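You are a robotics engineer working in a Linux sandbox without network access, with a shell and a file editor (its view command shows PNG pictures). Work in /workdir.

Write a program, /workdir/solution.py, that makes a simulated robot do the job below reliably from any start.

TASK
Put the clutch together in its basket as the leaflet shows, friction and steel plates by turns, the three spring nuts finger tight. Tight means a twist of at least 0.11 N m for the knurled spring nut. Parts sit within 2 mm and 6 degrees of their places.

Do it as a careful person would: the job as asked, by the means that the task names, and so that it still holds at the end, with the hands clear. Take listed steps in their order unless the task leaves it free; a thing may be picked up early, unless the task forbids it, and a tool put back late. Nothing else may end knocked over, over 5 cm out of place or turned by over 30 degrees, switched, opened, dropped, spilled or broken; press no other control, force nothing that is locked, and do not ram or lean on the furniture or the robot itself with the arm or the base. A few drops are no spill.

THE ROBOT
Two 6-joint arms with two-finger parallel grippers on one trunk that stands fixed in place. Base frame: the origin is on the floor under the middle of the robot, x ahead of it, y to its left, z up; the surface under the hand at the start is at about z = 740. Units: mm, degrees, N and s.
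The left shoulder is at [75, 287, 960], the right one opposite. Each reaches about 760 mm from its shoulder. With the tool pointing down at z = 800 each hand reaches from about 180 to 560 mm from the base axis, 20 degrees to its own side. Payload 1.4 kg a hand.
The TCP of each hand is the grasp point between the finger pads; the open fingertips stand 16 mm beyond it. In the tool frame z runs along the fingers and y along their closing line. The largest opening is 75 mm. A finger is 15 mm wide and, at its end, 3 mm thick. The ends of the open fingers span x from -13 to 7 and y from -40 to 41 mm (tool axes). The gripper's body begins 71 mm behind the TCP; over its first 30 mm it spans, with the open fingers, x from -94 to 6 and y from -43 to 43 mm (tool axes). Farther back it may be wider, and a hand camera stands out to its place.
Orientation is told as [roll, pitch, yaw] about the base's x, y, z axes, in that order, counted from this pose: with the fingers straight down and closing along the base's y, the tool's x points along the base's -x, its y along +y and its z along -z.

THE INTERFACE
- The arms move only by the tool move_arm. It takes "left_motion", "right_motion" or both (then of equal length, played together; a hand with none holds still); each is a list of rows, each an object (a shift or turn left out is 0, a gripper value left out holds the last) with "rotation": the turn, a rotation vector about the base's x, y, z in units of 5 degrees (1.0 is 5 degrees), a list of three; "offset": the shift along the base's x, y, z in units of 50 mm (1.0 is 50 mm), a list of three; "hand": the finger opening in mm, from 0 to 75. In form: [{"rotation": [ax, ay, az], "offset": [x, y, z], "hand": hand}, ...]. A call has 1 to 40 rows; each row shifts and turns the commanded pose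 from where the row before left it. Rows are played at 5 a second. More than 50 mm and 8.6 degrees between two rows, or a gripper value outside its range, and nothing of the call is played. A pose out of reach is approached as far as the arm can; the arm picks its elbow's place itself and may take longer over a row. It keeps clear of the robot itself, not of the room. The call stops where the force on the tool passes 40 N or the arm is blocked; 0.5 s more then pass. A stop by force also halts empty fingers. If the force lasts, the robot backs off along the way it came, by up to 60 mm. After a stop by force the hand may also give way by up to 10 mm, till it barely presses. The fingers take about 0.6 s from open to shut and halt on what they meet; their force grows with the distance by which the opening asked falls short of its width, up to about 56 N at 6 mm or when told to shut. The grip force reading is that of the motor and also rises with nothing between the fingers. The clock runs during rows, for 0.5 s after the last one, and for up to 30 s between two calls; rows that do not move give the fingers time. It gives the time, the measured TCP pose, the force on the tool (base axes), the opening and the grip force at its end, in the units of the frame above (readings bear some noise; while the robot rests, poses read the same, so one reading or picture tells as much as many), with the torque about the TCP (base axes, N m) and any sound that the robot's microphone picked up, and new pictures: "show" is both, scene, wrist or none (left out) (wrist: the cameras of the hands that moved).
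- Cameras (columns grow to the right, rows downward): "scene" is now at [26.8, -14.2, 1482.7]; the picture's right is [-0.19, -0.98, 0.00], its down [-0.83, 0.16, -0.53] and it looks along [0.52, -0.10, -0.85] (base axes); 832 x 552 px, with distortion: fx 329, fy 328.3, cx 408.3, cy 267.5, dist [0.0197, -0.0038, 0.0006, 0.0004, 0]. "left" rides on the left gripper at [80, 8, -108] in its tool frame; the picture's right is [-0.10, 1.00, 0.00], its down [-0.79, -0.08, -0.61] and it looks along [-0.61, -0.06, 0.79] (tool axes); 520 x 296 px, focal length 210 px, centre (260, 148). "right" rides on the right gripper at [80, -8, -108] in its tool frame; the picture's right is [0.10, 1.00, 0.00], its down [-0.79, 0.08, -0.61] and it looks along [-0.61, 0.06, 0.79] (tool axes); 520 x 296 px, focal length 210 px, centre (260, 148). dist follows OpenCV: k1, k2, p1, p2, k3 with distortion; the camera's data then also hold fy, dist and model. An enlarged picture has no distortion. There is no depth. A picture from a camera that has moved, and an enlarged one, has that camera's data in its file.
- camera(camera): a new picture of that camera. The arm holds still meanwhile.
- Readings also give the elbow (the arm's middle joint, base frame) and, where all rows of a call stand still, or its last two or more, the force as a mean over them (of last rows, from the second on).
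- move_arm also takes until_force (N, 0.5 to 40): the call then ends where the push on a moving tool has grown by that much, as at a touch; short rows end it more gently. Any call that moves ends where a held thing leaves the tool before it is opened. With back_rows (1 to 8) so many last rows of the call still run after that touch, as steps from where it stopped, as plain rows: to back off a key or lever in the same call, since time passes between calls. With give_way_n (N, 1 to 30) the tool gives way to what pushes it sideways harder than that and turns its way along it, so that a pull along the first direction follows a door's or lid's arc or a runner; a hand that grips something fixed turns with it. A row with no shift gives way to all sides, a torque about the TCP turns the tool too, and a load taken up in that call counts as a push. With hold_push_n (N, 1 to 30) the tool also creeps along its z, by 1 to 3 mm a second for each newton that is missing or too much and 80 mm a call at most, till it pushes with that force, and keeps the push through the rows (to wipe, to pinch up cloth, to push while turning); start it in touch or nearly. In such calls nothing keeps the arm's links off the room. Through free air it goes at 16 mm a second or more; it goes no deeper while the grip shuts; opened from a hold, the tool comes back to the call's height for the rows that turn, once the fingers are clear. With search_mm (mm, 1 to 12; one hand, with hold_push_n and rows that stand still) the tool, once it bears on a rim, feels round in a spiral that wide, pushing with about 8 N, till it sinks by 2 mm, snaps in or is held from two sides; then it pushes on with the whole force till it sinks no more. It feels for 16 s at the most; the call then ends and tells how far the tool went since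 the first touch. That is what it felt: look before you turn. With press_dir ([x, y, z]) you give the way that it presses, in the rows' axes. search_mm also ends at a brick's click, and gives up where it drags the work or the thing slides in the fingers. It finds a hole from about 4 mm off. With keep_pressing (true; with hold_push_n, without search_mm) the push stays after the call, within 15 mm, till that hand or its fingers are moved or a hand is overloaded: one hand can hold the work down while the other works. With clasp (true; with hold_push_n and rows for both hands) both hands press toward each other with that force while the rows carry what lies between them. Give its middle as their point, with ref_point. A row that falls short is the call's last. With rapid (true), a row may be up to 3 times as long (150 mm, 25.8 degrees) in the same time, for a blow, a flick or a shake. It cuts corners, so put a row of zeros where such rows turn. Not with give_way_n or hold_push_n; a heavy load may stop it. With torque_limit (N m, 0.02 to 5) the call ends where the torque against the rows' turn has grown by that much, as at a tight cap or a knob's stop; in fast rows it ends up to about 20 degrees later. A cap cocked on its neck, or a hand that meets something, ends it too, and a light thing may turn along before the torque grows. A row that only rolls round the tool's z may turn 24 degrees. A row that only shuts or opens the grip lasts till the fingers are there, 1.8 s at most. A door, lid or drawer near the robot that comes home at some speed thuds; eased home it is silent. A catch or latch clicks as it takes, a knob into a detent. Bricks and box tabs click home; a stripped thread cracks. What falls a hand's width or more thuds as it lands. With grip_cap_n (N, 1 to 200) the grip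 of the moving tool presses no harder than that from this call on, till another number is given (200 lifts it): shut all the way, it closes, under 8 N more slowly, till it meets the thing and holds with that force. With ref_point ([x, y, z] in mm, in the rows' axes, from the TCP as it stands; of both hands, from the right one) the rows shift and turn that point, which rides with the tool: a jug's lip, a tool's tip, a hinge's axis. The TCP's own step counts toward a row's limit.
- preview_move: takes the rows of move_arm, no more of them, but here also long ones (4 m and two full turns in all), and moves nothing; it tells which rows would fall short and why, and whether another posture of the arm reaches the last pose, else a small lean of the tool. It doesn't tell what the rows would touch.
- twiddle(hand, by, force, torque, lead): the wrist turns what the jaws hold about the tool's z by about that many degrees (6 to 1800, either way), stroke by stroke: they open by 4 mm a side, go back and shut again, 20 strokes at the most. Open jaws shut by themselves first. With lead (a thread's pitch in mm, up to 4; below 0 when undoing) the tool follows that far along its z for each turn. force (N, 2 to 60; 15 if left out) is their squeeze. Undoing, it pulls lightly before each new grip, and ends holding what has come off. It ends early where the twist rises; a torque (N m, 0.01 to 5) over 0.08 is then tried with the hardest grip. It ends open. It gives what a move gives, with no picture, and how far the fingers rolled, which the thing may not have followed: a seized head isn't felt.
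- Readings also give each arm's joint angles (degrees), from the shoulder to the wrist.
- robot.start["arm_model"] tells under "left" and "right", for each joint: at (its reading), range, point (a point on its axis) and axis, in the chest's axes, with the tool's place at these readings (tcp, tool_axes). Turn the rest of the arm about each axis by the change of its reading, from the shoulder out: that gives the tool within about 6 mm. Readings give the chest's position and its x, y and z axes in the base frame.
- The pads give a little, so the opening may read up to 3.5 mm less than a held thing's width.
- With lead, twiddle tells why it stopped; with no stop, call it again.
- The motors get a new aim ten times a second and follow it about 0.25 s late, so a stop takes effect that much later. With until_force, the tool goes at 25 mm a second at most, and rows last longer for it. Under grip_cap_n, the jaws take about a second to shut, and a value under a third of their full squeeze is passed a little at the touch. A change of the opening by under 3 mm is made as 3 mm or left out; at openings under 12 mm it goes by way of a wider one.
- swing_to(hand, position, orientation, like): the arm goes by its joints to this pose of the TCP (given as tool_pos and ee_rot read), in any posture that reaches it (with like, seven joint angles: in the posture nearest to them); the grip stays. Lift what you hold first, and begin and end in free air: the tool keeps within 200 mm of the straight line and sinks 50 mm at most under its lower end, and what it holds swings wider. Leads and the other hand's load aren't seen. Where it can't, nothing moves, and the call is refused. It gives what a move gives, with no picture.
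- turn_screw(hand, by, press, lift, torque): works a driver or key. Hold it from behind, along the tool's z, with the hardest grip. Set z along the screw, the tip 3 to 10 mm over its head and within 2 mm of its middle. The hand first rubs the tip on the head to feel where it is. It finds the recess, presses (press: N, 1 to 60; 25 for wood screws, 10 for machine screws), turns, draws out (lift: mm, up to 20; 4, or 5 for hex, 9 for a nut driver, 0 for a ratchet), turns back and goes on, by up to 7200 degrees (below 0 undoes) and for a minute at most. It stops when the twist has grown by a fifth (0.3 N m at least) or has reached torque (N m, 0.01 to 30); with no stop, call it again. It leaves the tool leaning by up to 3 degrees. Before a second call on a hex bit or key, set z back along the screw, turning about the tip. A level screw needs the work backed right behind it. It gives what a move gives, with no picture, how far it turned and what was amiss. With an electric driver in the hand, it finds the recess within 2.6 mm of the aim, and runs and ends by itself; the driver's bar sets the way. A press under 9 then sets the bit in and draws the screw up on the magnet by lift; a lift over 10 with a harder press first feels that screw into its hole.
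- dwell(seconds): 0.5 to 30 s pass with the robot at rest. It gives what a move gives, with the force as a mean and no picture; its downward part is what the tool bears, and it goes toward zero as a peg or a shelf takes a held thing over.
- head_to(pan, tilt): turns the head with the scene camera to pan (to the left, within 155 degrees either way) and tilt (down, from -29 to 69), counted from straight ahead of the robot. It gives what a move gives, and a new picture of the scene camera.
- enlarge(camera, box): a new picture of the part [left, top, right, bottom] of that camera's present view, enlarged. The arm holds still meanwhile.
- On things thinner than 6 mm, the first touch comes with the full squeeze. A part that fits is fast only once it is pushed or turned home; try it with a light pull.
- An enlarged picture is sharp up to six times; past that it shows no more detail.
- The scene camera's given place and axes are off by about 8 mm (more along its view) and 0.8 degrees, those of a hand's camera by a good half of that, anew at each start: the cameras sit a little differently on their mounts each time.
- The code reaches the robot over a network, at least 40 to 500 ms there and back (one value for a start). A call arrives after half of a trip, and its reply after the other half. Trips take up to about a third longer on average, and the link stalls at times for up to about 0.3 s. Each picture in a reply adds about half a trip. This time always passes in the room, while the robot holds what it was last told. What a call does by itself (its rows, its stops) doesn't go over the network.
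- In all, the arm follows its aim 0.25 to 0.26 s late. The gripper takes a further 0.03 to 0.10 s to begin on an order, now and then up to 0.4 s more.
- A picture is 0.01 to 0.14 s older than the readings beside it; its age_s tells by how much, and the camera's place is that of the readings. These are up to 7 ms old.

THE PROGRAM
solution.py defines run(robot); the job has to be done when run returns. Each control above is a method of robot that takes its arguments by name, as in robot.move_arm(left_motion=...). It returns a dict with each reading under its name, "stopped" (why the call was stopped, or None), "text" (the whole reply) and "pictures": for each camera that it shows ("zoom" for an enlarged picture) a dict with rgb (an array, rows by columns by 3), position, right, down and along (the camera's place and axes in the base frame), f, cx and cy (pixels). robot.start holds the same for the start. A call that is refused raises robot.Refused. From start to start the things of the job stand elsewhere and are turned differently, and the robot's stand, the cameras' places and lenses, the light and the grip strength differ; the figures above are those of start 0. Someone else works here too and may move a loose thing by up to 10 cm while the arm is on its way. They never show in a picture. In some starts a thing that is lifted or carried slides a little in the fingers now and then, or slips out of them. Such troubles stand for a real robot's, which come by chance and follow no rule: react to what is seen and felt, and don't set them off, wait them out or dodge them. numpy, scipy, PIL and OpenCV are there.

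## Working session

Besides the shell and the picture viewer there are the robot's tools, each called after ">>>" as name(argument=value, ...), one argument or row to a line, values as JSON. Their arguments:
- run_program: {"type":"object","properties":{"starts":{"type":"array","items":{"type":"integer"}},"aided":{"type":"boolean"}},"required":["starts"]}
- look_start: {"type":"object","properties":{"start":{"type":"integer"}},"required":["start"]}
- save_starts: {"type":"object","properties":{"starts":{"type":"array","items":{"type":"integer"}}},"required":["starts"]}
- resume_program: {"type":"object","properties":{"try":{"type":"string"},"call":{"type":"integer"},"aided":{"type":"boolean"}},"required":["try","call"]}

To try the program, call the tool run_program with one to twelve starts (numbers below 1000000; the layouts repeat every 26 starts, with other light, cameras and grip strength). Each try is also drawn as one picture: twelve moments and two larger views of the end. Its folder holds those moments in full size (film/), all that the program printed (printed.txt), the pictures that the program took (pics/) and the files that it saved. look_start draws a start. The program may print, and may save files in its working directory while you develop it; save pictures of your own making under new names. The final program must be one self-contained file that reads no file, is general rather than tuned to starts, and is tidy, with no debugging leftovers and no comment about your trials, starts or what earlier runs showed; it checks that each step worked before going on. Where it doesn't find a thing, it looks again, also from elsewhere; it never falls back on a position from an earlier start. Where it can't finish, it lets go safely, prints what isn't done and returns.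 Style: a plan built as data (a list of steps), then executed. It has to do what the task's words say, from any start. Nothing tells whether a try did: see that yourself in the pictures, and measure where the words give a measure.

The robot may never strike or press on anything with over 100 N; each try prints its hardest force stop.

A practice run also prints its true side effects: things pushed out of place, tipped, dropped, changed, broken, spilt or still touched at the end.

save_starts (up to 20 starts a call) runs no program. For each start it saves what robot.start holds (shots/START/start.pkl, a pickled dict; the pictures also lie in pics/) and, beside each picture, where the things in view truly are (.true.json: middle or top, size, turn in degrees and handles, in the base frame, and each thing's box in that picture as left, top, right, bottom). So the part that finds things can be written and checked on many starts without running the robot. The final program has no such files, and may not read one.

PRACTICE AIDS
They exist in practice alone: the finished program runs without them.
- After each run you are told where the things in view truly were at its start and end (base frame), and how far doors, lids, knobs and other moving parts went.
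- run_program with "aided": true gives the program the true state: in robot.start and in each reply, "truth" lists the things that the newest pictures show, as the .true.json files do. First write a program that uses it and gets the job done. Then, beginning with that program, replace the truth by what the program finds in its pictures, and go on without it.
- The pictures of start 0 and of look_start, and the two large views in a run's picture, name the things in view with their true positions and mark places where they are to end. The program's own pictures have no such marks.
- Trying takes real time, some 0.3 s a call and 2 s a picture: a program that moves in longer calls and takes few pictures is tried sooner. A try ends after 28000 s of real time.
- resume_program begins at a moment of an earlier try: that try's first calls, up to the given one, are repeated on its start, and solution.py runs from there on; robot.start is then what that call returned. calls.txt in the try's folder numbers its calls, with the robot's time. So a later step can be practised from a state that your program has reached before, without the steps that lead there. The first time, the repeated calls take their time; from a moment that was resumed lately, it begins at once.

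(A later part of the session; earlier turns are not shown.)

```bash
cd /workdir; cat src/c_*.py src/d_*.py
```

```text
# ---------------------------------------------------------------------------------------------------- joint estimate

class Belief:
    """The joint uncertainty of all links, kept by a Kalman filter."""

    def __init__(self):
        self.cov, self.links = np.zeros((0, 0)), []

    def admit(self, link, size):
        self.links.append(link)
        self.cov = np.pad(self.cov, (0, size))
        return slice(len(self.cov) - size, len(self.cov))

    def dismiss(self, link):
        self.cov = np.delete(np.delete(self.cov, link.at, 0), link.at, 1)
        self.links.remove(link)
        start = 0
        for other in self.links:
            other.at = slice(start, start + other.at.stop - other.at.start)
            start = other.at.stop

    def learn(self, camera, sightings):
        """Takes in sightings: (link, its frame in the camera's, the information and the pull of the picture on it)."""
        links, frames, informations, pulls = zip(*sightings)
        H = np.zeros((6 * len(links),) * 2)
        for i, information in enumerate(informations):
            H[6 * i:6 * i + 6, 6 * i:6 * i + 6] = information
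        done = np.zeros(len(self.cov))
        for _ in range(3):
            now, rates = zip(*[link.seen_from(camera) for link in links])
            J = np.vstack(rates)
            off = np.concatenate([gap(a, b) for a, b in zip(frames, now)]) - J @ done
            gain = self.cov @ J.T @ inv(np.eye(len(H)) + H @ J @ self.cov @ J.T)
            step = gain @ (np.concatenate(pulls) - H @ off) - done
            for link in self.links:
                link.absorb(step[link.at])
            done += step
        self.cov = self.cov - gain @ H @ J @ self.cov
        self.cov = (self.cov + self.cov.T) / 2


class Link:
    """A frame that rides on a parent, at a place known up to sigma along and about its own axes."""

    def __init__(self, belief, parent, local, sigma, shape=None):
        self.belief, self.shape, self.score = belief, shape, 0.0
        self.at = belief.admit(self, len(sigma))
        self.hang(parent, local, sigma)

    def hang(self, parent, local, sigma):
        self.parent, self.local = parent, local
        self.loosen(sigma, keep=0.0)

    def loosen(self, sigma, keep=1.0):
        cov = self.belief.cov
        cov[self.at] *= keep
        cov[:, self.at] *= keep
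        cov[self.at, self.at] += np.diag(np.square(sigma))

    def jostle(self, pivot, sigma):
        """Allows for a motion along and about the parent's axes, at a pivot in the parent's frame."""
        rates = turned(self.local[:3, :3].T, carried(np.diag(sigma), self.local[:3, 3] - pivot))
        self.belief.cov[self.at, self.at] += rates @ rates.T

    def absorb(self, step):
        self.local = self.local @ moved(np.eye(4), step)

    def own_rates(self):
        return turned(self.local[:3, :3], np.eye(6))

    @property
    def T(self):
        return self.local if self.parent is None else self.parent.T @ self.local

    @property
    def place(self):
        return self.T[:3, 3]

    def state(self):
        """The frame, and its rates of motion with each unknown."""
        T, rates = self.parent.state() if self.parent else (np.eye(4), np.zeros((6, len(self.belief.cov))))
        rates = carried(rates, T[:3, :3] @ self.local[:3, 3])
        rates[:, self.at] = turned(T[:3, :3], self.own_rates())
        return T @ self.local, rates

    def seen_from(self, other):
        (A, a), (B, b) = other.state(), self.state()
        return inv(A) @ B, turned(A[:3, :3].T, b - carried(a, B[:3, 3] - A[:3, 3]))

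    def fit(self, view, links, screens):
        """Fits these links, of which this is the first, to a view."""
        return Fit(view, links, screens).search()

    def doubt(self, other):
        """How far the place relative to another link may be off, as a standard deviation."""
        J = self.seen_from(other)[1][:3]
        return math.sqrt(np.linalg.eigvalsh(J @ self.belief.cov @ J.T)[-1])


# ------------------------------------------------------------------------------------------------------------ vision

def told_frame(picture):
    u, _, v = np.linalg.svd(np.c_[picture['right'], picture['down'], picture['along']])
    return frame(picture['position'], u @ v)


def tint(rgb, kind):
    """How surely each pixel has the red of a spring or the gold of a nut, from 0 to 1."""
    r, g, b = np.moveaxis(rgb.astype('f4'), -1, 0)
    excess = r - np.maximum(g, b) if kind == 'spring' else g - b - 2 * np.maximum(r - 1.5 * g, 0) - np.maximum(g - r, 0)
    return np.clip((excess / (r + g + b + 12) - 0.17) / 0.16, 0, 1)


def direction(normal):
    """Which of eight directions each normal in the picture has."""
    return np.round(np.arctan2(normal[:, 1], normal[:, 0]) / math.pi * 8).astype(int) % 8


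class View:
    """A picture without distortion, and the edges in it."""

    def __init__(self, rgb, f, centre, camera):
        self.rgb, self.f, self.centre, self.camera, self.maps = rgb, f, centre, camera, []
        self.image = cv2.GaussianBlur(np.sqrt(rgb.astype('f4') + 8) * 16, (0, 0), 0.9)

    def pixel(self, points):
        """Where points given in the camera's frame are shown."""
        return self.centre + self.f * points[..., :2] / np.maximum(points[..., 2:], 1)

    def shown(self, points):
        """Where points given in the base frame are shown."""
        return self.pixel(put(inv(self.camera.T), points))

    def hit(self, uv, height):
        """Where the ray through a pixel comes down to that height."""
        T = self.camera.T
        ray = T[:3, :3] @ np.r_[(uv - self.centre) / self.f, 1]
        return T[:3, 3] + ray * (height - T[2, 3]) / min(ray[2], -0.01)

    def scale(self, point):
        """Pixels a mm at a point."""
        return self.f[0] / max(put(inv(self.camera.T), point)[2], 60)

    def normals(self, points, along):
        """Where edge points given in the camera's frame are shown, and the edges' normals there."""
        uv = self.pixel(points)
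        return uv, unit((self.pixel(points + 0.1 * along) - uv)[:, ::-1] * [1, -1])

    def within(self, uv, margin):
        return ((uv > margin) & (uv < np.array(self.image.shape[1::-1]) - 1 - margin)).all(-1)

    def peaks(self, uv, normal, reach):
        """Offsets and strengths of the three clearest edges across each point."""
        s = np.arange(-reach - 2, reach + 3)
        total = 0
        for t in (-1.5, 0, 1.5):
            xy = ((uv + t * normal[:, ::-1] * [-1, 1])[:, None] + s[:, None] * normal[:, None]).astype('f4')
            total = total + cv2.remap(self.image, xy[..., 0], xy[..., 1], cv2.INTER_LINEAR, borderMode=cv2.BORDER_REPLICATE)
        slope = norm(total[:, 2:] - total[:, :-2], axis=2) / (6 * math.sqrt(3))
        a, b, c = slope[:, :-2], slope[:, 1:-1], slope[:, 2:]
        nearby = cv2.dilate(slope, np.ones((1, 9), 'u1'))[:, 1:-1]
        strength = np.where((b >= a) & (b > c) & (b > 0.3 * nearby) & (b > 1), b, 0)
        offset = s[2:-2] + np.clip(0.5 * (a - c) / np.minimum(a - 2 * b + c, -1e-6), -1, 1)
        k = np.argsort(-strength, axis=1)[:, :3]
        return np.take_along_axis(offset, k, 1), np.take_along_axis(strength, k, 1)

    def edge_maps(self):
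        """How clearly an edge runs through each place of the picture at half size, for eight directions."""
        if not self.maps:
            gx, gy = (cv2.Sobel(self.image, cv2.CV_32F, a, 1 - a) / 8 for a in (1, 0))
            xx, xy, yy = (gx * gx).mean(2), (gx * gy).mean(2), (gy * gy).mean(2)
            for i in range(8):
                c, s = math.cos(i * math.pi / 8), math.sin(i * math.pi / 8)
                g = np.maximum(c * c * xx + 2 * c * s * xy + s * s * yy, 0)
                m = cv2.GaussianBlur((g / (xx + yy + 1e-6)) ** 4 * g / (g + 6), (0, 0), 1.6)
                m = cv2.resize(m, None, fx=0.5, fy=0.5, interpolation=cv2.INTER_AREA)
                self.maps.append(m - 0.7 * cv2.blur(m, (15, 15)))
        return self.maps

    def slide(self, uv, normal, reach):
        """The mean edge score of these points for each shift within reach, and the shifts."""
        r = int(reach / 2) + 1
        way = direction(normal)
        score = np.zeros((2 * r + 1, 2 * r + 1), 'f4')
        inside = self.within(uv, 0)
        for i, m in enumerate(self.edge_maps()):
            m = cv2.copyMakeBorder(m, r, r + 1, r, r + 1, cv2.BORDER_CONSTANT, value=0)
            for u, v in np.round(uv[(way == i) & inside] / 2 - 0.25).astype(int):
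                score += m[v:v + 2 * r + 1, u:u + 2 * r + 1]
        steps = 2.0 * np.arange(-r, r + 1)
        return score / max(inside.sum(), 0.7 * len(uv), 1), np.stack(np.meshgrid(steps, steps), -1)


class RedView(View):
    """Only the red things of a view, as filled patches, at three pixels a mm or less near a point."""

    def __init__(self, view, point):
        shrink = min(1.0, 3 / view.scale(point))
        red = tint(cv2.resize(view.rgb, None, fx=shrink, fy=shrink, interpolation=cv2.INTER_AREA), 'spring')
        size = int(2.8 * shrink * view.scale(point)) * 2 + 1
        red = cv2.morphologyEx(red, cv2.MORPH_CLOSE, cv2.getStructuringElement(cv2.MORPH_ELLIPSE, (size, size)))
        super().__init__(np.dstack([200 * red ** 2] * 3), view.f * shrink, (view.centre + 0.5) * shrink - 0.5, view.camera)


class Fit:
    """Lays the outlines of some bodies onto a view. They move with z, which the belief holds to be standard normal."""

    def __init__(self, view, bodies, screens=()):
        self.view, self.count = view, len(bodies)
        self.links = list(bodies) + [s for s in screens if s not in bodies]
        self.start, rates = zip(*[link.seen_from(view.camera) for link in self.links])
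        cov = np.vstack(rates) @ view.camera.belief.cov @ np.vstack(rates[:self.count]).T
        spread, ways = np.linalg.eigh(cov[:6 * self.count])
        self.basis = (cov @ ways[:, spread > 1e-5] / np.sqrt(spread[spread > 1e-5])).reshape(len(self.links), 6, -1)
        self.z = np.zeros(self.basis.shape[2])
        self.seen, self.shares, self.scores, self.score = {}, {}, {}, 0.0

    def frame(self, i):
        return moved(self.start[i], self.basis[i] @ self.z)

    def select(self, most):
        """Picks about so many edge points of each body that nothing hides."""
        frames = [self.frame(i) for i in range(len(self.links))]
        backs = [inv(T) for T in frames]
        self.seen, self.shares = {}, {}
        for i, body in enumerate(self.links[:self.count]):
            points, along, outward = body.shape.outline(backs[i][:3, 3])
            probes = put(frames[i], points + 0.35 * outward)
            inside = self.view.within(self.view.pixel(probes), 3) & (probes[:, 2] > 30)
            k = np.flatnonzero(inside)[::1 + inside.sum() // (2 * most)]
            if outward.any():
                k = k[~body.shape.hides(put(backs[i], probes[k]), backs[i][:3, 3])]
            facing = len(k)
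            for link, back in zip(self.links, backs):
                if link is not body:
                    k = k[~link.shape.hides(put(back, probes[k]), back[:3, 3])]
            self.shares[body] = inside.mean() * len(k) / max(facing, 1)
            if len(k) >= 12:
                self.seen[i] = points[k], along[k]

    def project(self, i):
        """The edge points of a body in the camera's frame and in the picture, and their normals there."""
        T = self.frame(i)
        points = put(T, self.seen[i][0])
        return (points, *self.view.normals(points, self.seen[i][1] @ T[:3, :3].T))

    def rates(self, i, points, normal):
        """How many pixels the points go along normal as the body moves."""
        n = normal * self.view.f / points[:, 2:]
        pull = np.c_[n, -(n * points[:, :2]).sum(1) / points[:, 2]]
        return np.c_[pull, np.cross(points - self.frame(i)[:3, 3], pull) * DEG]

    def match(self, i, sigma):
        """The information and the pull that the edges within about sigma pixels give, and how well each point matches."""
        points, uv, normal = self.project(i)
        offset, strength = self.view.peaks(uv, normal, int(2 * sigma + 2))
        weight = strength / (strength + 3) * np.exp(-offset ** 2 / (2 * sigma ** 2))
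        best = np.arange(len(weight)), weight.argmax(1)
        J = self.rates(i, points, normal)
        weighted = J.T * weight[best] * 4 / (2 + sigma) ** 2
        return weighted @ J, weighted @ offset[best], weight[best]

    def refine(self, sigmas):
        for sigma in sigmas:
            H, g = np.eye(len(self.z)), -self.z
            for i in self.seen:
                information, pull = self.match(i, sigma)[:2]
                H, g = H + self.basis[i].T @ information @ self.basis[i], g + self.basis[i].T @ pull
            self.z = self.z + np.linalg.solve(H, g)

    def rate(self):
        matches = {self.links[i]: self.match(i, 0.9)[2] for i in self.seen}
        self.scores = {body: float(m.mean()) for body, m in matches.items()}
        self.score = float(np.concatenate(list(matches.values())).mean()) if matches else 0.0
        return self.score

    def guesses(self, tries):
        """Random draws of z, each slid to where its outline meets most edges; the best first."""
        rng, found = np.random.default_rng(0), []
        for attempt in range(tries):
            fresh = attempt <= tries / 2
            around = 0 * self.z if fresh else max(found, key=lambda f: f[0])[1]
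            points = {i: self.project(i)[0] for i in self.seen}
            drift = np.array([np.vstack([self.rates(i, p, np.tile(axis, (len(p), 1))) @ self.basis[i]
                                         for i, p in points.items()]).mean(0) for axis in np.eye(2)])
            spread = drift @ drift.T + 4 * np.eye(2)
            follow = drift.T @ inv(spread)
            z = rng.normal(size=len(self.z)) * (0 if attempt == 0 else 1.1 if fresh else 0.5)
            self.z = z = around + z - follow @ drift @ z
            uv, normal = (np.vstack(a) for a in zip(*[self.project(i)[1:] for i in self.seen]))
            thin = 1 + len(uv) // 350
            reach = min(130, 3.3 * math.sqrt(spread.diagonal().max())) if fresh else 12
            score, shift = self.view.slide(uv[::thin], normal[::thin], reach)
            whole = shift + drift @ z
            score = score * (1 - 0.012 * ((whole @ inv(spread)) * whole).sum(-1))
            k = np.unravel_index(score.argmax(), score.shape)
            found.append((float(score[k]), z + follow @ shift[k]))
        return [z for _, z in sorted(found, key=lambda f: -f[0])]

    def swarm(self, size=3000, elite=60):
        """Breeds draws of z, on ever sharper edge maps, for their outline to meet edges. Gives the best distinct ones."""
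        rng, self.z = np.random.default_rng(0), 0 * self.z
        self.select(80)
        edges = {i: self.project(i) for i in self.seen}
        if not edges:
            return []
        J = np.vstack([self.rates(i, points, normal) @ self.basis[i] for i, (points, _, normal) in edges.items()])
        draws, shown = rng.normal(size=(2 * size, len(self.z))), J.T @ J / len(J)
        for blur in (8, 6, 4, 3, 2, 1.5):
            maps, scores = np.array([cv2.GaussianBlur(m, (0, 0), blur / 3) for m in self.view.edge_maps()]), []
            for i, (points, _, normal) in edges.items():
                shift, turn = np.split((draws @ self.basis[i].T)[:, None], 2, axis=2)
                swing = np.cross(turn * DEG, points - self.start[i][:3, 3])
                uv = self.view.pixel(points + shift + swing + np.cross(turn * DEG, swing) / 2)
                u, v = (np.clip(uv[..., c] / 2 + 0.25, 0, maps.shape[2 - c] - 1).astype(int) for c in (0, 1))
                scores.append(maps[direction(normal), v, u])
            best = draws[np.argsort(-np.hstack(scores).mean(1) * (1 - 0.01 * (draws ** 2).sum(1)))[:elite]]
            steps = rng.multivariate_normal(self.z, inv(4 * np.eye(len(shown)) + shown * len(shown) / blur ** 2), size)
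            draws = np.vstack([best, np.repeat(best, size // elite, 0) + steps])
        distinct = []
        for z in best:
            distinct += [z] * all((z - other) @ shown @ (z - other) > 9 for other in distinct)
        return distinct[:4]

    def settle(self, z, rough):
        """Refines a guess; gives its merit, and what there is to keep of it."""
        self.z = z
        self.select(300)
        self.refine((3, 3, 2, 2) if rough else (2, 1.5))
        if rough:
            self.select(300)
        self.refine((1.5, 1.2, 1))
        return self.rate() - 0.001 * self.z @ self.z, self.z, self.seen, self.shares

    def search(self):
        """Finds the best z and its score, from 0 to 1. The less is known, the more guesses are tried."""
        self.select(250)
        if not self.seen:
            return self
        play = max(norm(self.rates(i, *self.project(i)[::2]) @ self.basis[i], axis=1).mean() for i in self.seen)
        starts = [self.z] + (self.guesses(int(np.clip(2 * play, 6, 40)))[:1 if play < 4 else 3] if play > 1.5 else [])
        results = [self.settle(z, play > 3) for z in starts]
        if play > 5 and max(r[0] for r in results) < 0.45:
            results += [self.settle(z, False) for z in self.swarm()]
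        _, self.z, self.seen, self.shares = max(results, key=lambda r: r[0])
        self.rate()
        return self

    def commit(self):
        """Hands what the picture tells to the belief."""
        sightings = []
        for i in self.seen:
            information, pull, _ = self.match(i, 1.0)
            (across, along, turn), ray = self.links[i].shape.VAGUENESS, np.r_[unit(self.frame(i)[:3, 3]), 0, 0, 0]
            soften = inv(np.eye(6) + information @ (np.diag([across] * 3 + [turn] * 3) ** 2 + along ** 2 * np.outer(ray, ray)))
            sightings.append((self.links[i], self.frame(i), soften @ information, soften @ pull))
        self.view.camera.belief.learn(self.view.camera, sightings)
```

```bash
cd /workdir; cat src/e_*.py src/f_*.py
```

```text
# -------------------------------------------------------------------------------------------------------------- arms

class Chain:
    """The six moving joints of an arm, as its model tells them."""
    USED, STRETCHED = [0, 1, 3, 4, 5, 6], 14.0

    def __init__(self, model, chest):
        self.at, self.range = np.array(model['at'])[self.USED], np.array(model['range'], float)[self.USED]
        self.points = put(chest, np.array(model['point'])[self.USED])
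        self.axes = unit(np.array(model['axis'])[self.USED]) @ chest[:3, :3].T
        u, _, v = np.linalg.svd(np.array(model['tool_axes']).T)
        self.tool = chest @ frame(model['tcp'], u @ v)
        self.range += [2, -2]
        self.range[2, 0] = self.STRETCHED

    def forward(self, q):
        """The tool's frame and its rates of motion with each joint."""
        R, t, points, axes = np.eye(3), np.zeros(3), [], []
        for point, axis, angle in zip(self.points, self.axes, q - self.at):
            points.append(R @ point + t)
            axes.append(R @ axis)
            R = R @ rotation(axis * angle)
            t = points[-1] - R @ point
        T = frame(t, R) @ self.tool
        return T, np.vstack([np.cross(axes, T[:3, 3] - points).T * DEG, np.transpose(axes)])

    def inverse(self, goal, q):
        """The joint angles nearest to reaching goal, and what is missing."""
        weight, (low, high) = np.array([1, 1, 1, 3.5, 3.5, 3.5]), self.range.T
        for _ in range(40):
            T, J = self.forward(q)
            miss, J = gap(T, goal) * weight, J * weight[:, None]
            J = J * np.where(J.T @ miss > 0, q < high, q > low)
            step = np.linalg.solve(J.T @ J + (0.001 + 0.1 * norm(miss)) * np.eye(6), J.T @ miss)
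            q, before = np.clip(q + step, low, high), q
            if np.abs(q - before).max() < 0.003:
                break
        return q, norm(miss)


class Joints(Link):
    """Where the joints truly bring the tool: each has an offset, sags under its load and lags by its play."""
    SIGMA = [3.0] * 6 + [0, 0.5, 0.5, 0.5, 0.3, 0] + [0.06] * 6

    def __init__(self, belief, base, chain):
        super().__init__(belief, base, np.eye(4), self.SIGMA)
        self.chain, self.origin = chain, inv(base.local)
        self.errors = np.r_[np.zeros(12), -0.16, 0, 0, 0, -0.08, -0.08]
        self.q, self.side = chain.at, np.zeros(6)

    def side_at(self, q):
        """Against which side of its play each joint lies after going to q, from -1 to 1."""
        return np.clip(self.side + (q - self.q) / 0.18, -1, 1)

    def effects(self, q, side):
        T, J = self.chain.forward(q)
        load = carried(J, T[:3, :3] @ [-44, 0, -130])[2] / 5
        return np.hstack([np.eye(6), np.diag(load), np.diag(side)])

    def follow(self, q):
        self.side, self.q = self.side_at(q), q
        self.absorb(0)

    def absorb(self, step):
        self.errors = self.errors + step
        effects = self.effects(self.q, self.side)
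        T, J = self.chain.forward(self.q + effects @ self.errors)
        self.local, self.rates = self.origin @ T, J @ effects

    def own_rates(self):
        return self.rates


class Arm:
    """One arm, steered joint by joint so that the friction of each can be made up for."""
    SCATTER = np.array([0.14, 0.25, 0.25, 0.25, 0.15, 0.15])
    STIFFNESS = np.array([80e3, 80e3, 80e3, 10e3, 10e3, 10e3])
    FRICTION, DRAG = np.array([0.2, 1.15, 0.42, 0.7, 0.55, 0.55]), 0.3
    CRUISE = BOARD + 115
    UNMODELLED = np.array([0.6, 0.6, 0.6, 0.2, 0.2, 0.2])

    def __init__(self, robot, belief, side):
        self.robot, self.side, self.reading = robot, side, robot.start
        chest = frame(robot.start['chest position'], np.transpose(robot.start['chest axes']))
        self.chain = Chain(robot.start['arm_model'][side], chest)
        self.foot = self.chain.points[0]
        self.base = Link(belief, None, frame(self.foot), [12, 12, 12, 1, 1, 1])
        self.joints = Joints(belief, self.base, self.chain)
        self.hand = Link(belief, self.joints, np.eye(4), self.UNMODELLED, Fingers())
        self.lens = robot.start['pictures'][side]
        self.camera = Link(belief, self.hand, inv(self.told()) @ told_frame(self.lens), [4.5] * 3 + [0.5] * 3)
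        self.friction, self.bias = self.FRICTION, np.array([0, 0, 0.1, 0.3, 0, 0])
        self.command, self.held = self.told(), None
        self.read(robot.start)

    def told(self):
        roll, pitch, yaw = self.reading[self.side + '_ee_rot']
        return frame(self.reading[self.side + '_tool_pos'], tool_axes(yaw, -pitch, roll))

    @property
    def q(self):
        return self.joints.q

    @property
    def width(self):
        return self.hand.shape.width

    def read(self, reading):
        self.reading = reading
        q = self.chain.inverse(self.told(), np.array(reading[self.side + '_joint angles'])[Chain.USED])[0]
        keep = math.exp(-norm(q - self.q) / 25) if norm(q - self.q) > 0.02 else 1.0
        self.joints.follow(q)
        self.hand.local = moved(np.eye(4), keep * gap(np.eye(4), self.hand.local))
        self.hand.loosen(math.sqrt(1 - keep ** 2) * (self.UNMODELLED + 0.3), keep)
        self.hand.shape.width = reading[self.side + '_width']

    def solve(self, goal, near=None):
        """The joint readings at which the hand is at goal, and what is missing."""
        seed = self.q if near is None else near
        q, miss = self.chain.inverse(inv(self.base.T @ self.joints.origin) @ goal @ inv(self.hand.local), seed)
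        rough = q - self.joints.effects(q, self.joints.side) @ self.joints.errors
        return q - self.joints.effects(rough, self.joints.side_at(rough)) @ self.joints.errors, miss

    def pose(self, q):
        """Where the hand is at these joint readings."""
        true = q + self.joints.effects(q, 0 * q) @ self.joints.errors
        return self.base.T @ self.joints.origin @ self.chain.forward(true)[0] @ self.hand.local

    def track(self, goals):
        """The joint readings for a row of poses of the hand."""
        path = [self.q]
        for goal in goals:
            path.append(self.solve(goal, path[-1])[0])
        return path[1:]

    def play(self, commands, widths, **options):
        """Sends the joints through these angles, one row each where the limits allow."""
        rows = []
        for q, width in zip(commands, widths):
            T = self.chain.forward(np.clip(q, *self.chain.range.T))[0]
            motion, self.command = gap(self.command, T), T
            n = int(1 + max(norm(motion[:3]) / 48, norm(motion[3:]) / 8.4))
            row = {'offset': list(motion[:3] / 50 / n), 'rotation': list(motion[3:] / 5 / n)}
            rows += [row if width is None else dict(row, hand=float(width))] * n
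        self.send(rows, **options)

    def send(self, rows, **options):
        for i in range(0, len(rows), 40):
            self.read(self.robot.move_arm(**{self.side + '_motion': rows[i:i + 40]}, **options))
            if self.reading['stopped']:
                self.command = self.told()
                raise Mishap(self.reading['stopped'])
            if 'out of reach' in self.reading['text']:
                self.fall_short()

    def fall_short(self):
        """The robot has not followed the rows; its commanded pose is now the one that holds the arm where it is."""
        self.command = self.chain.forward(self.q + self.bias + self.friction * self.joints.side)[0]
        raise Mishap(f'the {self.side} arm has fallen short of a move')

    def lead_for(self, q, push):
        """How far each joint has to be led to bear what the hand holds, and to push with that or with the fingertips."""
        T, J = self.chain.forward(q)
        point, weight = (self.held.local[:3, 3], KINDS[self.held.kind].weight) if self.held else (TIP, 0.0)
        return carried(J, T[:3, :3] @ point)[:3].T @ (push + UP * weight) / DEG ** 2 / self.STIFFNESS

    def drive(self, path, width=None, pushes=0.0, touching=False):
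        """Takes the joints along a path, leading each by its friction. Where it ends in free air, the lead is learnt."""
        commands, before, way = [], self.q, np.zeros(6)
        moving = np.abs(np.array(path) - self.q).max(0) > 0.03
        for q, push in zip(path, np.broadcast_to(pushes, (len(path), 3))):
            way = np.where(np.abs(q - before) > 0.005, np.sign(q - before), way) * moving
            commands.append(q + self.bias + self.friction * way + self.lead_for(q, push))
            before = q
        self.play(commands, np.broadcast_to(width, len(path)))
        if not touching:
            if np.abs(path[-1] - self.q).max() > 4:
                self.fall_short()
            short = np.clip(path[-1] - self.q, -0.8, 0.8) * np.abs(way)
            self.bias = np.clip(self.bias + 0.3 * short, -1.4, 1.4)
            self.friction = np.clip(self.friction + 0.1 * short * way, 0.6 * self.FRICTION, 1.6 * self.FRICTION)

    def glide(self, *goals, pace=25.0, width=None):
        """Moves the hand along straight lines through the goals, by pace mm a row."""
        poses = []
        for here, goal in zip((self.hand.T,) + goals, goals):
            motion = gap(here, goal)
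            n = int(1 + max(norm(motion[:3]), 4 * norm(motion[3:])) / pace)
            poses += [moved(here, motion * (i + 1) / n) for i in range(n)]
        self.drive(self.track(poses), width)

    def feel(self, goal, pivot, press, reach, twist, rows=30):
        """Takes the hand down to goal and works it to and fro there, about a pivot on the hand, under a light push."""
        here, t = self.hand.T, np.arange(1.0, rows + 1)
        ahead = polar(1, bearing(here[:3, 3] - self.foot))
        swell = np.clip(np.minimum(t - 3, rows - t) / 4, 0, 1)
        waves = [swell * np.sin(2 * math.pi * t / period) for period in (7, 11, 5)]
        shifts = reach * (np.outer(waves[0], ahead) + 0.7 * np.outer(waves[1], np.cross(UP, ahead)))
        poses = []
        for share, shift, turn in zip(np.clip(t / 6, 0, 1), shifts, twist * waves[2]):
            T = moved(here, share * gap(here, goal))
            poses.append(upright(put(T, pivot) + shift, turn) @ frame(-put(T, pivot)) @ T)
        drag = self.DRAG * swell[:, None] * unit(np.gradient(shifts, axis=0))
        self.drive(self.track(poses), pushes=press * np.clip((t[:, None] - 3) / 4, 0, 1) * (drag - UP), touching=True)

    def relax(self):
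        self.drive([self.q], touching=True)

    def lift(self, height=45.0):
        self.glide(raised(self.hand.T, height), pace=9)

    def aloft(self, T, near):
        """The joint readings for a pose, raised till hand and load pass over everything and drawn in to a bent elbow."""
        points = np.vstack([Fingers.skin(20)] + ([put(self.held.local, self.held.shape.edges[0])] if self.held else []))
        T = raised(T, max(0.0, self.CRUISE - put(T, points)[:, 2].min()))
        for inward in range(0, 80, 5):
            q, miss = self.solve(frame(polar(-inward, bearing(T[:3, 3] - self.foot))) @ T, near)
            if q[2] > 25 and miss < 0.5:
                break
        return q

    def between(self, a, b):
        motion = gap(self.chain.forward(a)[0], self.chain.forward(b)[0])
        n = int(1 + max(norm(motion[:3]) / 28, norm(motion[3:]) / 6))
        return [a + (b - a) * (i + 1) / n for i in range(n)]

    def travel(self, goal, width=None):
        """Moves the hand to goal: up, across at a safe height, and down."""
        end, miss = self.solve(goal, self.ready(goal))
        if miss > 15:
            raise Mishap(f'the {self.side} hand cannot reach where it is to go')
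        up, over = self.aloft(self.hand.T, self.q), self.aloft(goal, end)
        across = [self.aloft(self.pose(q), q) for q in self.between(up, over)]
        self.drive(self.between(self.q, up) + across + self.between(over, end), width)

    def ready(self, goal):
        """A plain posture that faces goal."""
        return np.array([bearing(goal[:3, 3] - self.foot), 45, 80, 20, 90, 0])

    def trim(self, now, goal, tolerance):
        """Moves a frame that rides on the hand toward goal, by those joints that promise to leave the least miss."""
        T, J = self.chain.forward(self.q + self.joints.errors[:6])
        J = carried(J, now[:3, 3] - self.hand.place) / np.array(tolerance)[:, None]
        miss, options = gap(now, goal) / tolerance, []
        for chosen in list(itertools.product((0, 1), repeat=6))[1:]:
            A = J * chosen
            step = np.linalg.solve(A.T @ A + 0.02 * np.eye(6), A.T @ miss)
            options.append((norm(miss - A @ step) ** 2 + norm(A * self.SCATTER) ** 2, step))
        step = min(options, key=lambda o: o[0])[1]
        play = -self.joints.errors[12:] * (np.sign(step) - self.joints.side) * (step != 0)
        self.drive([self.q + step + play])

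    def grip(self, width, force=200):
        self.send([{'hand': float(width)}] * 2, grip_cap_n=force)



# --------------------------------------------------------------------------------------------------------- work cell

class Part(Link):
    def __init__(self, belief, kind, parent, T, sigma):
        super().__init__(belief, parent, inv(parent.T) @ T, sigma, SHAPES[kind])
        self.kind = kind


class Spring(Part):
    """How its wire is turned about the axis is sought in each picture, and kept out of the frame that the hands go by."""
    phase = 0.0

    def absorb(self, step):
        self.phase += step[5]
        super().absorb(step * [1, 1, 1, 1, 1, 0])

    def seen_from(self, other):
        T, rates = super().seen_from(other)
        return T @ upright(yaw=self.phase), rates

    def fit(self, view, links, screens):
        self.shape = SHAPES['patch' if isinstance(view, RedView) else 'spring']
        if isinstance(view, RedView):
            return super().fit(view, links, screens)
        self.loosen([0, 0, 0, 0, 0, 20])
        fits = {}
        for self.phase in range(0, 360, 60):
            fits[self.phase] = super().fit(view, links, screens)
        self.phase = max(fits, key=lambda phase: fits[phase].score)
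        return fits[self.phase]


class Cell:
    """The robot, its cameras and the parts, with all that is believed about them."""
    SEEN, SURE = 0.3, 0.42

    def __init__(self, robot):
        self.robot, self.belief = robot, Belief()
        self.board = Link(self.belief, None, frame(UP * BOARD), [0, 0, 6, 0, 0, 0])
        self.arms = [Arm(robot, self.belief, side) for side in ('left', 'right')]
        self.lens = robot.start['pictures']['scene']
        self.head = Link(self.belief, None, told_frame(self.lens), np.zeros(6))
        self.scene = Link(self.belief, self.head, np.eye(4), [8, 8, 12, 0.7, 0.7, 0.7])
        self.parts, self.basket, self.arm = [], None, self.arms[0]

    def add(self, kind, T, sigma, parent=None):
        self.parts.append((Spring if kind == 'spring' else Part)(self.belief, kind, parent or self.board, T, sigma))
        return self.parts[-1]

    def remove(self, part):
        self.parts.remove(part)
        self.belief.dismiss(part)

    def all(self, kind):
        return [p for p in self.parts if p.kind == kind]

    def loose(self, kinds=KINDS):
        return [p for p in self.parts if p.kind in kinds and p.parent is self.board]

    def off_board(self, points):
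        """How far points lie outside the board's outline; below 0 inside."""
        return (np.abs(put(inv(self.basket.T), points)[..., :2] - BOARD_MIDDLE) - BOARD_HALF).max(-1)

    def ground(self, points):
        """The height of the board, or beside it of the table, under these points."""
        return self.board.place[2] - BOARD_THICKNESS * (self.off_board(points) > 0.5)

    def zoom(self, arm, points, margins):
        """An enlarged picture of these points, by the arm's camera or, with no arm, by the scene camera."""
        camera, lens, name = (arm.camera, arm.lens, arm.side) if arm else (self.scene, self.lens, 'scene')
        size, points = np.array(lens['rgb'].shape[1::-1]), put(inv(camera.T), points)
        scale = lens['f'] / np.maximum(points[:, 2:], 40)
        uv, slack = points[:, :2] * scale + [lens['cx'], lens['cy']], np.reshape(margins, (-1, 1)) * scale
        low, high = np.clip((uv - slack).min(0), 0, size), np.clip((uv + slack).max(0), 0, size)
        half = size / 2 * np.clip(((high - low) / size).max(), 1 / 6, 1)
        middle = np.clip((low + high) / 2, half, size - half)
        box = [int(round(v)) for v in (*(middle - half), *(middle + half))]
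        shot = self.robot.enlarge(camera=name, box=box)['pictures']['zoom']
        f, centre = np.array([shot['f'], shot.get('fy', shot['f'])]), np.array([shot['cx'], shot['cy']]) - 0.5
        return View(shot['rgb'], f, centre, camera)

    def picture(self, arm, links):
        """An enlarged picture that holds these links, wherever they may be."""
        camera = arm.camera if arm else self.scene
        points = [put(link.T, link.shape.outline(put(inv(link.T), camera.place))[0]) for link in links]
        return self.zoom(arm, np.vstack(points), np.repeat([4 + 2 * link.doubt(camera) for link in links], [len(p) for p in points]))

    def fit(self, view, links):
        near = [p for p in self.parts if p.kind != 'peg' and any(norm(p.place - link.place) < 150 for link in links)]
        return links[0].fit(view, links, near + [arm.hand for arm in self.arms])

    def find(self, view, links, widen=None):
        """Fits the links to the view, learns from those that are found there, and tells whether the first one is.

        Where that one fits worse than it should, widen() allows for more, which stands if it makes the fit better."""
        first, fit = links[0], self.fit(view, links)
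        if widen and fit.scores.get(first, 0) < max(self.SURE, 0.85 * first.score):
            cov = self.belief.cov.copy()
            widen()
            wider = self.fit(view, links)
            if wider.scores.get(first, 0) > fit.scores.get(first, 0) + 0.06:
                fit = wider
            else:
                self.belief.cov = cov
        fit.seen = {i: seen for i, seen in fit.seen.items() if fit.scores[links[i]] >= self.SEEN}
        if 0 in fit.seen:
            first.score = fit.scores[first]
            fit.commit()
        return 0 in fit.seen

    def turn_head(self, pan, tilt):
        picture = self.robot.head_to(pan=float(pan), tilt=float(tilt))['pictures']['scene']
        self.head.hang(None, told_frame(picture), [1.5, 1.5, 1.5, 0.2, 0.2, 0.2])

    def park(self, arm):
        side = np.sign(arm.foot[1])
        rest = frame([260, side * 470, BOARD + 240], tool_axes(side * 35, 0))
        if norm(arm.hand.place - rest[:3, 3]) > 60:
            arm.travel(rest)

    def use(self, arm):
        """Parks the other arm, or with no arm both."""
        for other in self.arms:
            if other is not arm:
                self.park(other)
        self.arm = arm or self.arm


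def hand_at(tip, heading, tilt):
    """The hand's frame that has the leading corner of the fingertips at tip."""
    axes = tool_axes(heading, tilt)
    return frame(tip - axes @ TIP, axes)
```

```bash
cd /workdir; cat src/g_*.py src/h_*.py
```

```text
# ----------------------------------------------------------------------------------------------------------- finding

Guess = collections.namedtuple('Guess', 'kind T sigma parent bonus', defaults=(None, 0.0))


def leans(*angles):
    """Axes that lean by these angles to all sides, about eight degrees apart."""
    return [tipped(a, toward) @ rotation(-UP * toward) for a in angles for toward in np.arange(0, 360, 480 / max(a, 1))]


class Finding(Cell):
    """Finding parts of which nothing is known yet."""
    REGION = (-320, 190), (-480, 480)

    def rate(self, view, guess):
        """How well a guess can be fitted, how much of it is in sight, and where the fit puts it."""
        part = self.add(*guess[:4])
        fit = self.fit(view, [part])
        self.remove(part)
        return fit.score + guess.bonus, fit.shares.get(part, 0), view.camera.T @ fit.frame(0)

    def best(self, view, guesses, in_sight=0.5):
        """The score and the guess that fit best, and where the fit puts it. Guesses that are mostly hidden count less."""
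        rated = [(self.rate(view, guess), guess) for guess in guesses]
        return max(((score * min(1, share / in_sight), guess, T) for (score, share, T), guess in rated), key=lambda r: r[0])

    def adopt(self, view, guess):
        part = self.add(*guess[:4])
        if self.find(view, [part]):
            return part
        self.remove(part)
        return None

    def sweep(self, view, kind, places, axes):
        """Slides a part's big circles over the view, round each of the places. Gives scores and frames, best first."""
        circles = [s.edges()[1] for s in SHAPES[kind].solids if type(s) is Round and s.r > 25]
        points, along = (np.vstack(a)[::len(circles) + 1] for a in zip(*circles))
        back, found = inv(view.camera.T), []
        for place in places:
            middle, reach = view.shown(place), 50 * view.scale(place)
            for R in axes if view.within(middle, 0) and reach < 150 else ():
                T = back @ frame(place, R)
                score, shift = view.slide(*view.normals(put(T, points), along @ T[:3, :3].T), reach)
                k = np.unravel_index(score.argmax(), score.shape)
                found.append((float(score[k]), kind, frame(view.hit(middle + shift[k], place[2]), R)))
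        return sorted(found, key=lambda f: -f[0])

    def region(self, step, heights=(0,)):
        """Places all over the board and the table round it."""
        xs, ys = (np.linspace(low, high, int(2 + (high - low) / step)) for low, high in self.REGION)
        return put(self.basket.T, list(itertools.product(xs, ys, heights)))

    def find_basket(self, arm):
        places = np.array(list(itertools.product(range(300, 861, 80), range(-400, 401, 80), [BOARD])), float)
        view, sites = self.zoom(arm, places, 30), []
        for _, _, T in self.sweep(view, 'basket', places, [np.eye(3)]):
            if len(sites) < 5 and all(apart(T[:3, 3], site) > 40 for site in sites):
                sites.append(T[:3, 3])
        for site in sites:
            view = self.zoom(arm, [site + UP * 25], 100)
            score, guess, _ = self.best(view, [Guess('basket', upright(site, yaw), [6, 6, 0, 0.2, 0.2, 7]) for yaw in (0, -15, 15)])
            self.basket = self.adopt(view, guess) if score > self.SURE else None
            if self.basket:
                for x, y in PEGS:
                    self.add('peg', self.basket.T @ frame([x, y, 0]), np.zeros(6), self.basket)
                return True
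        return False

    def support(self, kind, place):
        """How high a part would lie at a place."""
        rails = self.all('rails')
        if kind in RINGS and (not rails or any(apart(place, r.place) < 25 for r in rails)):
            return self.board.place[2] + SHAPES['rails'].height
        return self.ground(place)

    def postures(self, view, kind, T, yaws):
        """Guesses for a big part that is shown at T: as it is given there, and lying flat."""
        flat = view.hit(view.shown(T[:3, 3]), self.support(kind, T[:3, 3]))
        guesses = [Guess(kind, T @ upright(yaw=yaw), [6, 6, 8, 4, 4, 8]) for yaw in yaws]
        return guesses + [Guess(kind, upright(flat, yaw_of(T) + yaw), [4, 4, 0.3, 0.3, 0.3, 8], None, 0.04) for yaw in yaws if lean(T) < 10]

    def find_big(self, arm, view, missing, axes, heights):
        """Looks for the missing plates and hub wherever their circles show, and tells by a closer picture what lies there."""
        kinds = [kind for kind in +missing if kind not in SMALL]
        proposals = [p for kind in kinds for p in self.sweep(view, kind, self.region(80, heights), axes)]
        tried = []
        for _, _, site in sorted(proposals, key=lambda p: -p[0]):
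            place, left = site[:3, 3], sum(missing[kind] for kind in kinds)
            if left <= 0 or len(tried) >= 7 + 2 * len(kinds):
                break
            known = tried + [p.place for p in self.loose() if p.kind not in SMALL] + [self.basket.place + UP * z for z in (30, 55)]
            if any(norm(view.shown(place) - view.shown(other)) < 22 * view.scale(place) for other in known):
                continue
            tried.append(place)
            close = self.zoom(arm, [place + UP * 12], 72)
            rough = [self.best(close, self.postures(close, kind, site, [0])) for kind in KINDS if kind not in SMALL]
            fine = [self.best(close, self.postures(close, guess.kind, T, range(0, KINDS[guess.kind].period, 15)))
                    for score, guess, T in rough if score > max(0.25, 0.8 * max(r[0] for r in rough))]
            score, guess, _ = max(fine, key=lambda f: f[0], default=(0, None, None))
            if score > self.SURE and missing[guess.kind] > 0 and self.adopt(close, guess):
                missing[guess.kind] -= 1

    def stances(self, view, kind, uv):
        """Guesses for a spring or nut that is shown at uv: standing, leaning or lying."""
        shape = SHAPES[kind]
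        middle, radius, guesses = UP * shape.height / 2, shape.solids[0].r, []
        place = view.hit(uv, self.board.place[2] + middle[2])
        floor, doubt = self.ground(place), 0.3 if abs(self.off_board(place)) > 14 else 5.0
        for plate in self.all('pressure plate'):
            top = plate.place[2] + 4.1
            if apart(view.hit(uv, top + middle[2]), plate.place) < 54:
                floor, doubt = top, 1.0
        for angle, toward in [(0, 0)] + [(40, a) for a in range(0, 360, 60)] + [(90, a) for a in range(0, 180, 30)]:
            R = tipped(angle, toward)
            place = view.hit(uv, floor + middle[2] * R[2, 2] + radius * abs(R[2, 0]))
            sigma = {0: [4, 4, doubt, 0.3, 0.3, 0], 40: [4, 4, 4, 15, 15, 0], 90: [doubt, 4, 4, 13, 0.5, 0]}[angle]
            guesses.append(Guess(kind, frame(place - R @ middle, R), sigma, None, {0: 0.05, 40: -0.03, 90: 0.0}[angle]))
        return guesses

    def find_small(self, arm, view, missing, kind):
        """Looks for the missing springs or nuts where their colour is densest, and fits them to a closer picture."""
        height, (rows, columns) = SHAPES[kind].height, np.indices(view.rgb.shape[:2])
        colour = tint(view.rgb, kind)
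        outline = view.shown(put(self.basket.T, [(x, y, height) for x in np.linspace(*self.REGION[0], 9) for y in np.linspace(*self.REGION[1], 17)]))
        colour *= cv2.fillConvexPoly(np.zeros_like(colour), cv2.convexHull(np.clip(outline, -1e4, 1e4).astype('i4')), 1)

        def blank(point):
            u, v = view.shown(point)
            colour[np.hypot(columns - u, rows - v) < 12 * view.scale(point)] = 0
        for hub, angle in itertools.product([h for h in self.all('hub') if h.parent is self.basket], THREE):
            for z in (32, 42, 52):
                blank(put(hub.T, polar(STUD_CIRCLE, angle, z)))
        for part in self.loose([kind]):
            blank(put(part.T, UP * height / 2))
        for _ in range(missing[kind] + 4):
            dense = cv2.GaussianBlur(colour, (0, 0), 5 * view.scale(view.hit(view.centre, BOARD)))
            uv = np.array(np.unravel_index(dense.argmax(), dense.shape))[::-1]
            if missing[kind] <= 0 or dense.max() < 0.12:
                break
            guesses = self.stances(view, kind, uv)
            middle = put(guesses[0].T, UP * height / 2)
            blank(middle)
            close = self.zoom(arm, [middle], 30)
            close = RedView(close, middle) if kind == 'spring' else close
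            score, guess, T = self.best(close, guesses)
            if lean(T) < 18:
                score, guess, T = self.best(close, guesses[:1])
            fresh = all(norm(put(T, UP * height / 2) - put(p.T, UP * height / 2)) > 11 for p in self.all(kind))
            if score > self.SURE + 0.06 and fresh and self.adopt(close, guess):
                missing[kind] -= 1
                blank(put(T, UP * height / 2))

    def survey(self, arm, wanted, kinds=KINDS):
        """Looks over the board for those of the wanted parts that are not known yet."""
        missing = collections.Counter({kind: wanted[kind] - len(self.loose([kind])) for kind in kinds})
        view = self.zoom(arm, self.region(200), 10)
        self.find_big(arm, view, missing, leans(0, 8), [5])
        self.find_big(arm, view, missing, leans(0, 8, 16, 24, 32), [10, 50])
        for kind in SMALL:
            self.find_small(arm, view, missing, kind)


# ----------------------------------------------------------------------------------------------------- grip planning

Grip = collections.namedtuple('Grip', 'frame width opening cost')
Move = collections.namedtuple('Move', 'cost part arm grip flip seat')
TILTS = (10, 20, 28, 35, 41, 46, 50, 54, 58)


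def pinch(middle, heading, tilt, depth, back=0.0):
    """The hand's frame that has middle between the pads, the fingertips reaching so far below it."""
    slope, height = math.tan(abs(tilt) * DEG), min(depth, 6.0)
    ahead = (min(height / slope, 12 * math.cos(tilt * DEG)) - height * slope) / 2 + back
    corner = TIP if tilt > 0 else np.array([Fingers.BACK[-1], 0, TIP[2]])
    axes = tool_axes(heading, tilt)
    return frame(np.array(middle) - polar(ahead * np.sign(tilt), heading, depth) - axes @ corner, axes)


@functools.lru_cache(maxsize=None)
def grips_of(kind):
    """The ways to hold a part, in its own frame, the best first."""
    grips = []
    for tilt in TILTS + (-20, -36) * (kind in SMALL):
        cost = ((tilt - 25) / 20) ** 2
        if kind == 'hub':
            grips += [Grip(pinch(polar(11.25 if k % 2 else -11.25, 60 * k, 30), 60 * k, tilt, 6), 48, 60, cost) for k in range(6)]
        elif kind in RINGS:
            spans = {'friction plate': ((41.5, 54), (41.5, 59.9)), 'steel plate': ((37.75, 54), (33.75, 54))}[kind]
            for angle, side, (depth, extra) in itertools.product(range(0, 360, 30), (-90, 90), ((5, 0), (3, 4), (1, 8))):
                inner, outer = spans[angle in SIX]
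                site = polar((inner + outer) / 2, angle, 1)
                grips.append(Grip(pinch(site, angle + side, tilt, depth), outer - inner, outer - inner + 10, cost + extra))
        else:
            width, height = {'pressure plate': (15.9, 15), 'spring': (15, 16.5), 'nut': (18, 9)}[kind]
            for heading, slack, back in itertools.product(range(0, 360, 15), (12, 6), (0, 4.5)):
                grips.append(Grip(pinch(UP * height, heading, tilt, 6, back), width, width + slack, cost + (12 - slack) / 3 + back / 2))
    return sorted(grips, key=lambda grip: grip.cost)


def toward(grip):
    """The level direction from a part's axis to where it is gripped."""
    return unit(put(grip.frame, TIP) * [1, 1, 0])


def stationed(rise, dip, grip):
    """A part's frame so far over its place, its side opposite the grip dipping."""
    return frame(UP * rise, rotation(-dip * np.cross(UP, toward(grip))))


class Planner:
    """Rates poses of the hands by reach and by clearance."""
    BLOCKED = 30.0
    CROWDING = {0.0: BLOCKED, 0.5: 4.0, 1.5: 1.5, 3.0: 0.5, 6.0: 0.0}

    def __init__(self, cell, part):
        self.cell, self.part, self.known = cell, part, {}
        self.others = [(p.shape, p.place, inv(p.T)) for p in cell.parts if p is not part]

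    @staticmethod
    def strain(arm, T):
        """How hard a pose is for the arm; infinite when it is out of reach."""
        swing = wrap(bearing(T[:3, 1]) - 90 - bearing(T[:3, 3] - arm.foot))
        if abs(swing) > 85 or abs(T[2, 1]) > 0.45 or apart(put(T, UP * -150), arm.foot) > 650:
            return math.inf
        q, miss = arm.solve(T, arm.ready(T))
        room = np.minimum(q - arm.chain.range[:, 0], arm.chain.range[:, 1] - q).min()
        if miss > 0.5 or room < 6 or q[2] < 27:
            return math.inf
        return (swing / 45) ** 2 + (max(0, 50 - q[2]) / 14) ** 2 + (max(0, 18 - room) / 8) ** 2

    def crowding(self, T, width, itself=None):
        """How near the hand comes to the ground, to the other parts and, where its frame is given, to the part itself."""
        points = put(T, Fingers.skin(round(width)))
        room = (points[:, 2] - self.cell.ground(points)).min()
        if room < -0.8:
            return math.inf
        near = [(shape, back) for shape, place, back in self.others if apart(place, T[:3, 3]) < shape.size + 170]
        near += [] if itself is None else [(self.part.shape, inv(itself))]
        return max(0.0, 2 - room) * 1.5 + sum(self.CROWDING[shape.clearance(put(back, points))] for shape, back in near)

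    def cost(self, arm, T, width, itself=None):
        key = (arm.side, *np.round(T[:3].ravel(), 1))
            self.known[key] = self.strain(arm, T)
        if self.known[key] < math.inf and (key, width) not in self.known:
            self.known[key, width] = self.crowding(T, width, itself)
        return self.known[key] + self.known.get((key, width), 0.0)

    def move(self, seats, rise, dip, limit, whim):
        """The best way to bring the part to a station over one of the seats, if any costs less than limit.

        A spring or nut that has toppled may end either way up. Whim blurs the costs, so that other ways get tried."""
        part, best, rng = self.part, None, np.random.default_rng(int(10 * whim))
        flips = [np.eye(4)] + [frame(UP * part.shape.height, tipped(180, 0))] * (part.kind in SMALL)
        for grip, flip, arm in itertools.product(grips_of(part.kind), flips, self.cell.arms):
            start, cost = part.T @ flip, grip.cost + whim * rng.random()
            if cost < limit and lean(start) < 120 and lean(start @ grip.frame) > 110:
                cost += self.cost(arm, start @ grip.frame, grip.opening, start)
                for seat in seats if cost < limit else ():
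                    total = cost + self.cost(arm, seat @ stationed(rise + 1.5, dip, grip) @ grip.frame, grip.width + 3)
                    if total < limit:
                        limit, best = total, Move(total, part, arm, grip, flip, seat)
        return best

    def spots(self, step):
        """Free places on the board where the part can be laid down, each with its yaws so many degrees apart."""
        cell, part = self.cell, self.part
        if part.kind in RINGS:
            places = [rails.place + UP * rails.shape.height for rails in cell.all('rails')]
        else:
            places = put(cell.basket.T, list(itertools.product(range(-190, 51, 30), range(-330, 331, 30), [0])))
        others = [p for p in cell.parts if p is not part and not (p.kind == 'rails' and part.kind in RINGS)]
        free, room = [], 12 if part.kind in SMALL else -8
        for place in sorted(places, key=lambda p: apart(p, part.place) + 2 * abs(p[0] - 400)):
            if all(apart(place, p.place) > p.shape.size + part.shape.size + room for p in others):
                free += [place] * all(apart(place, other) > 80 for other in free)
        return [upright(place, yaw) for place in free[:4] for yaw in range(0, 360, step)]
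```

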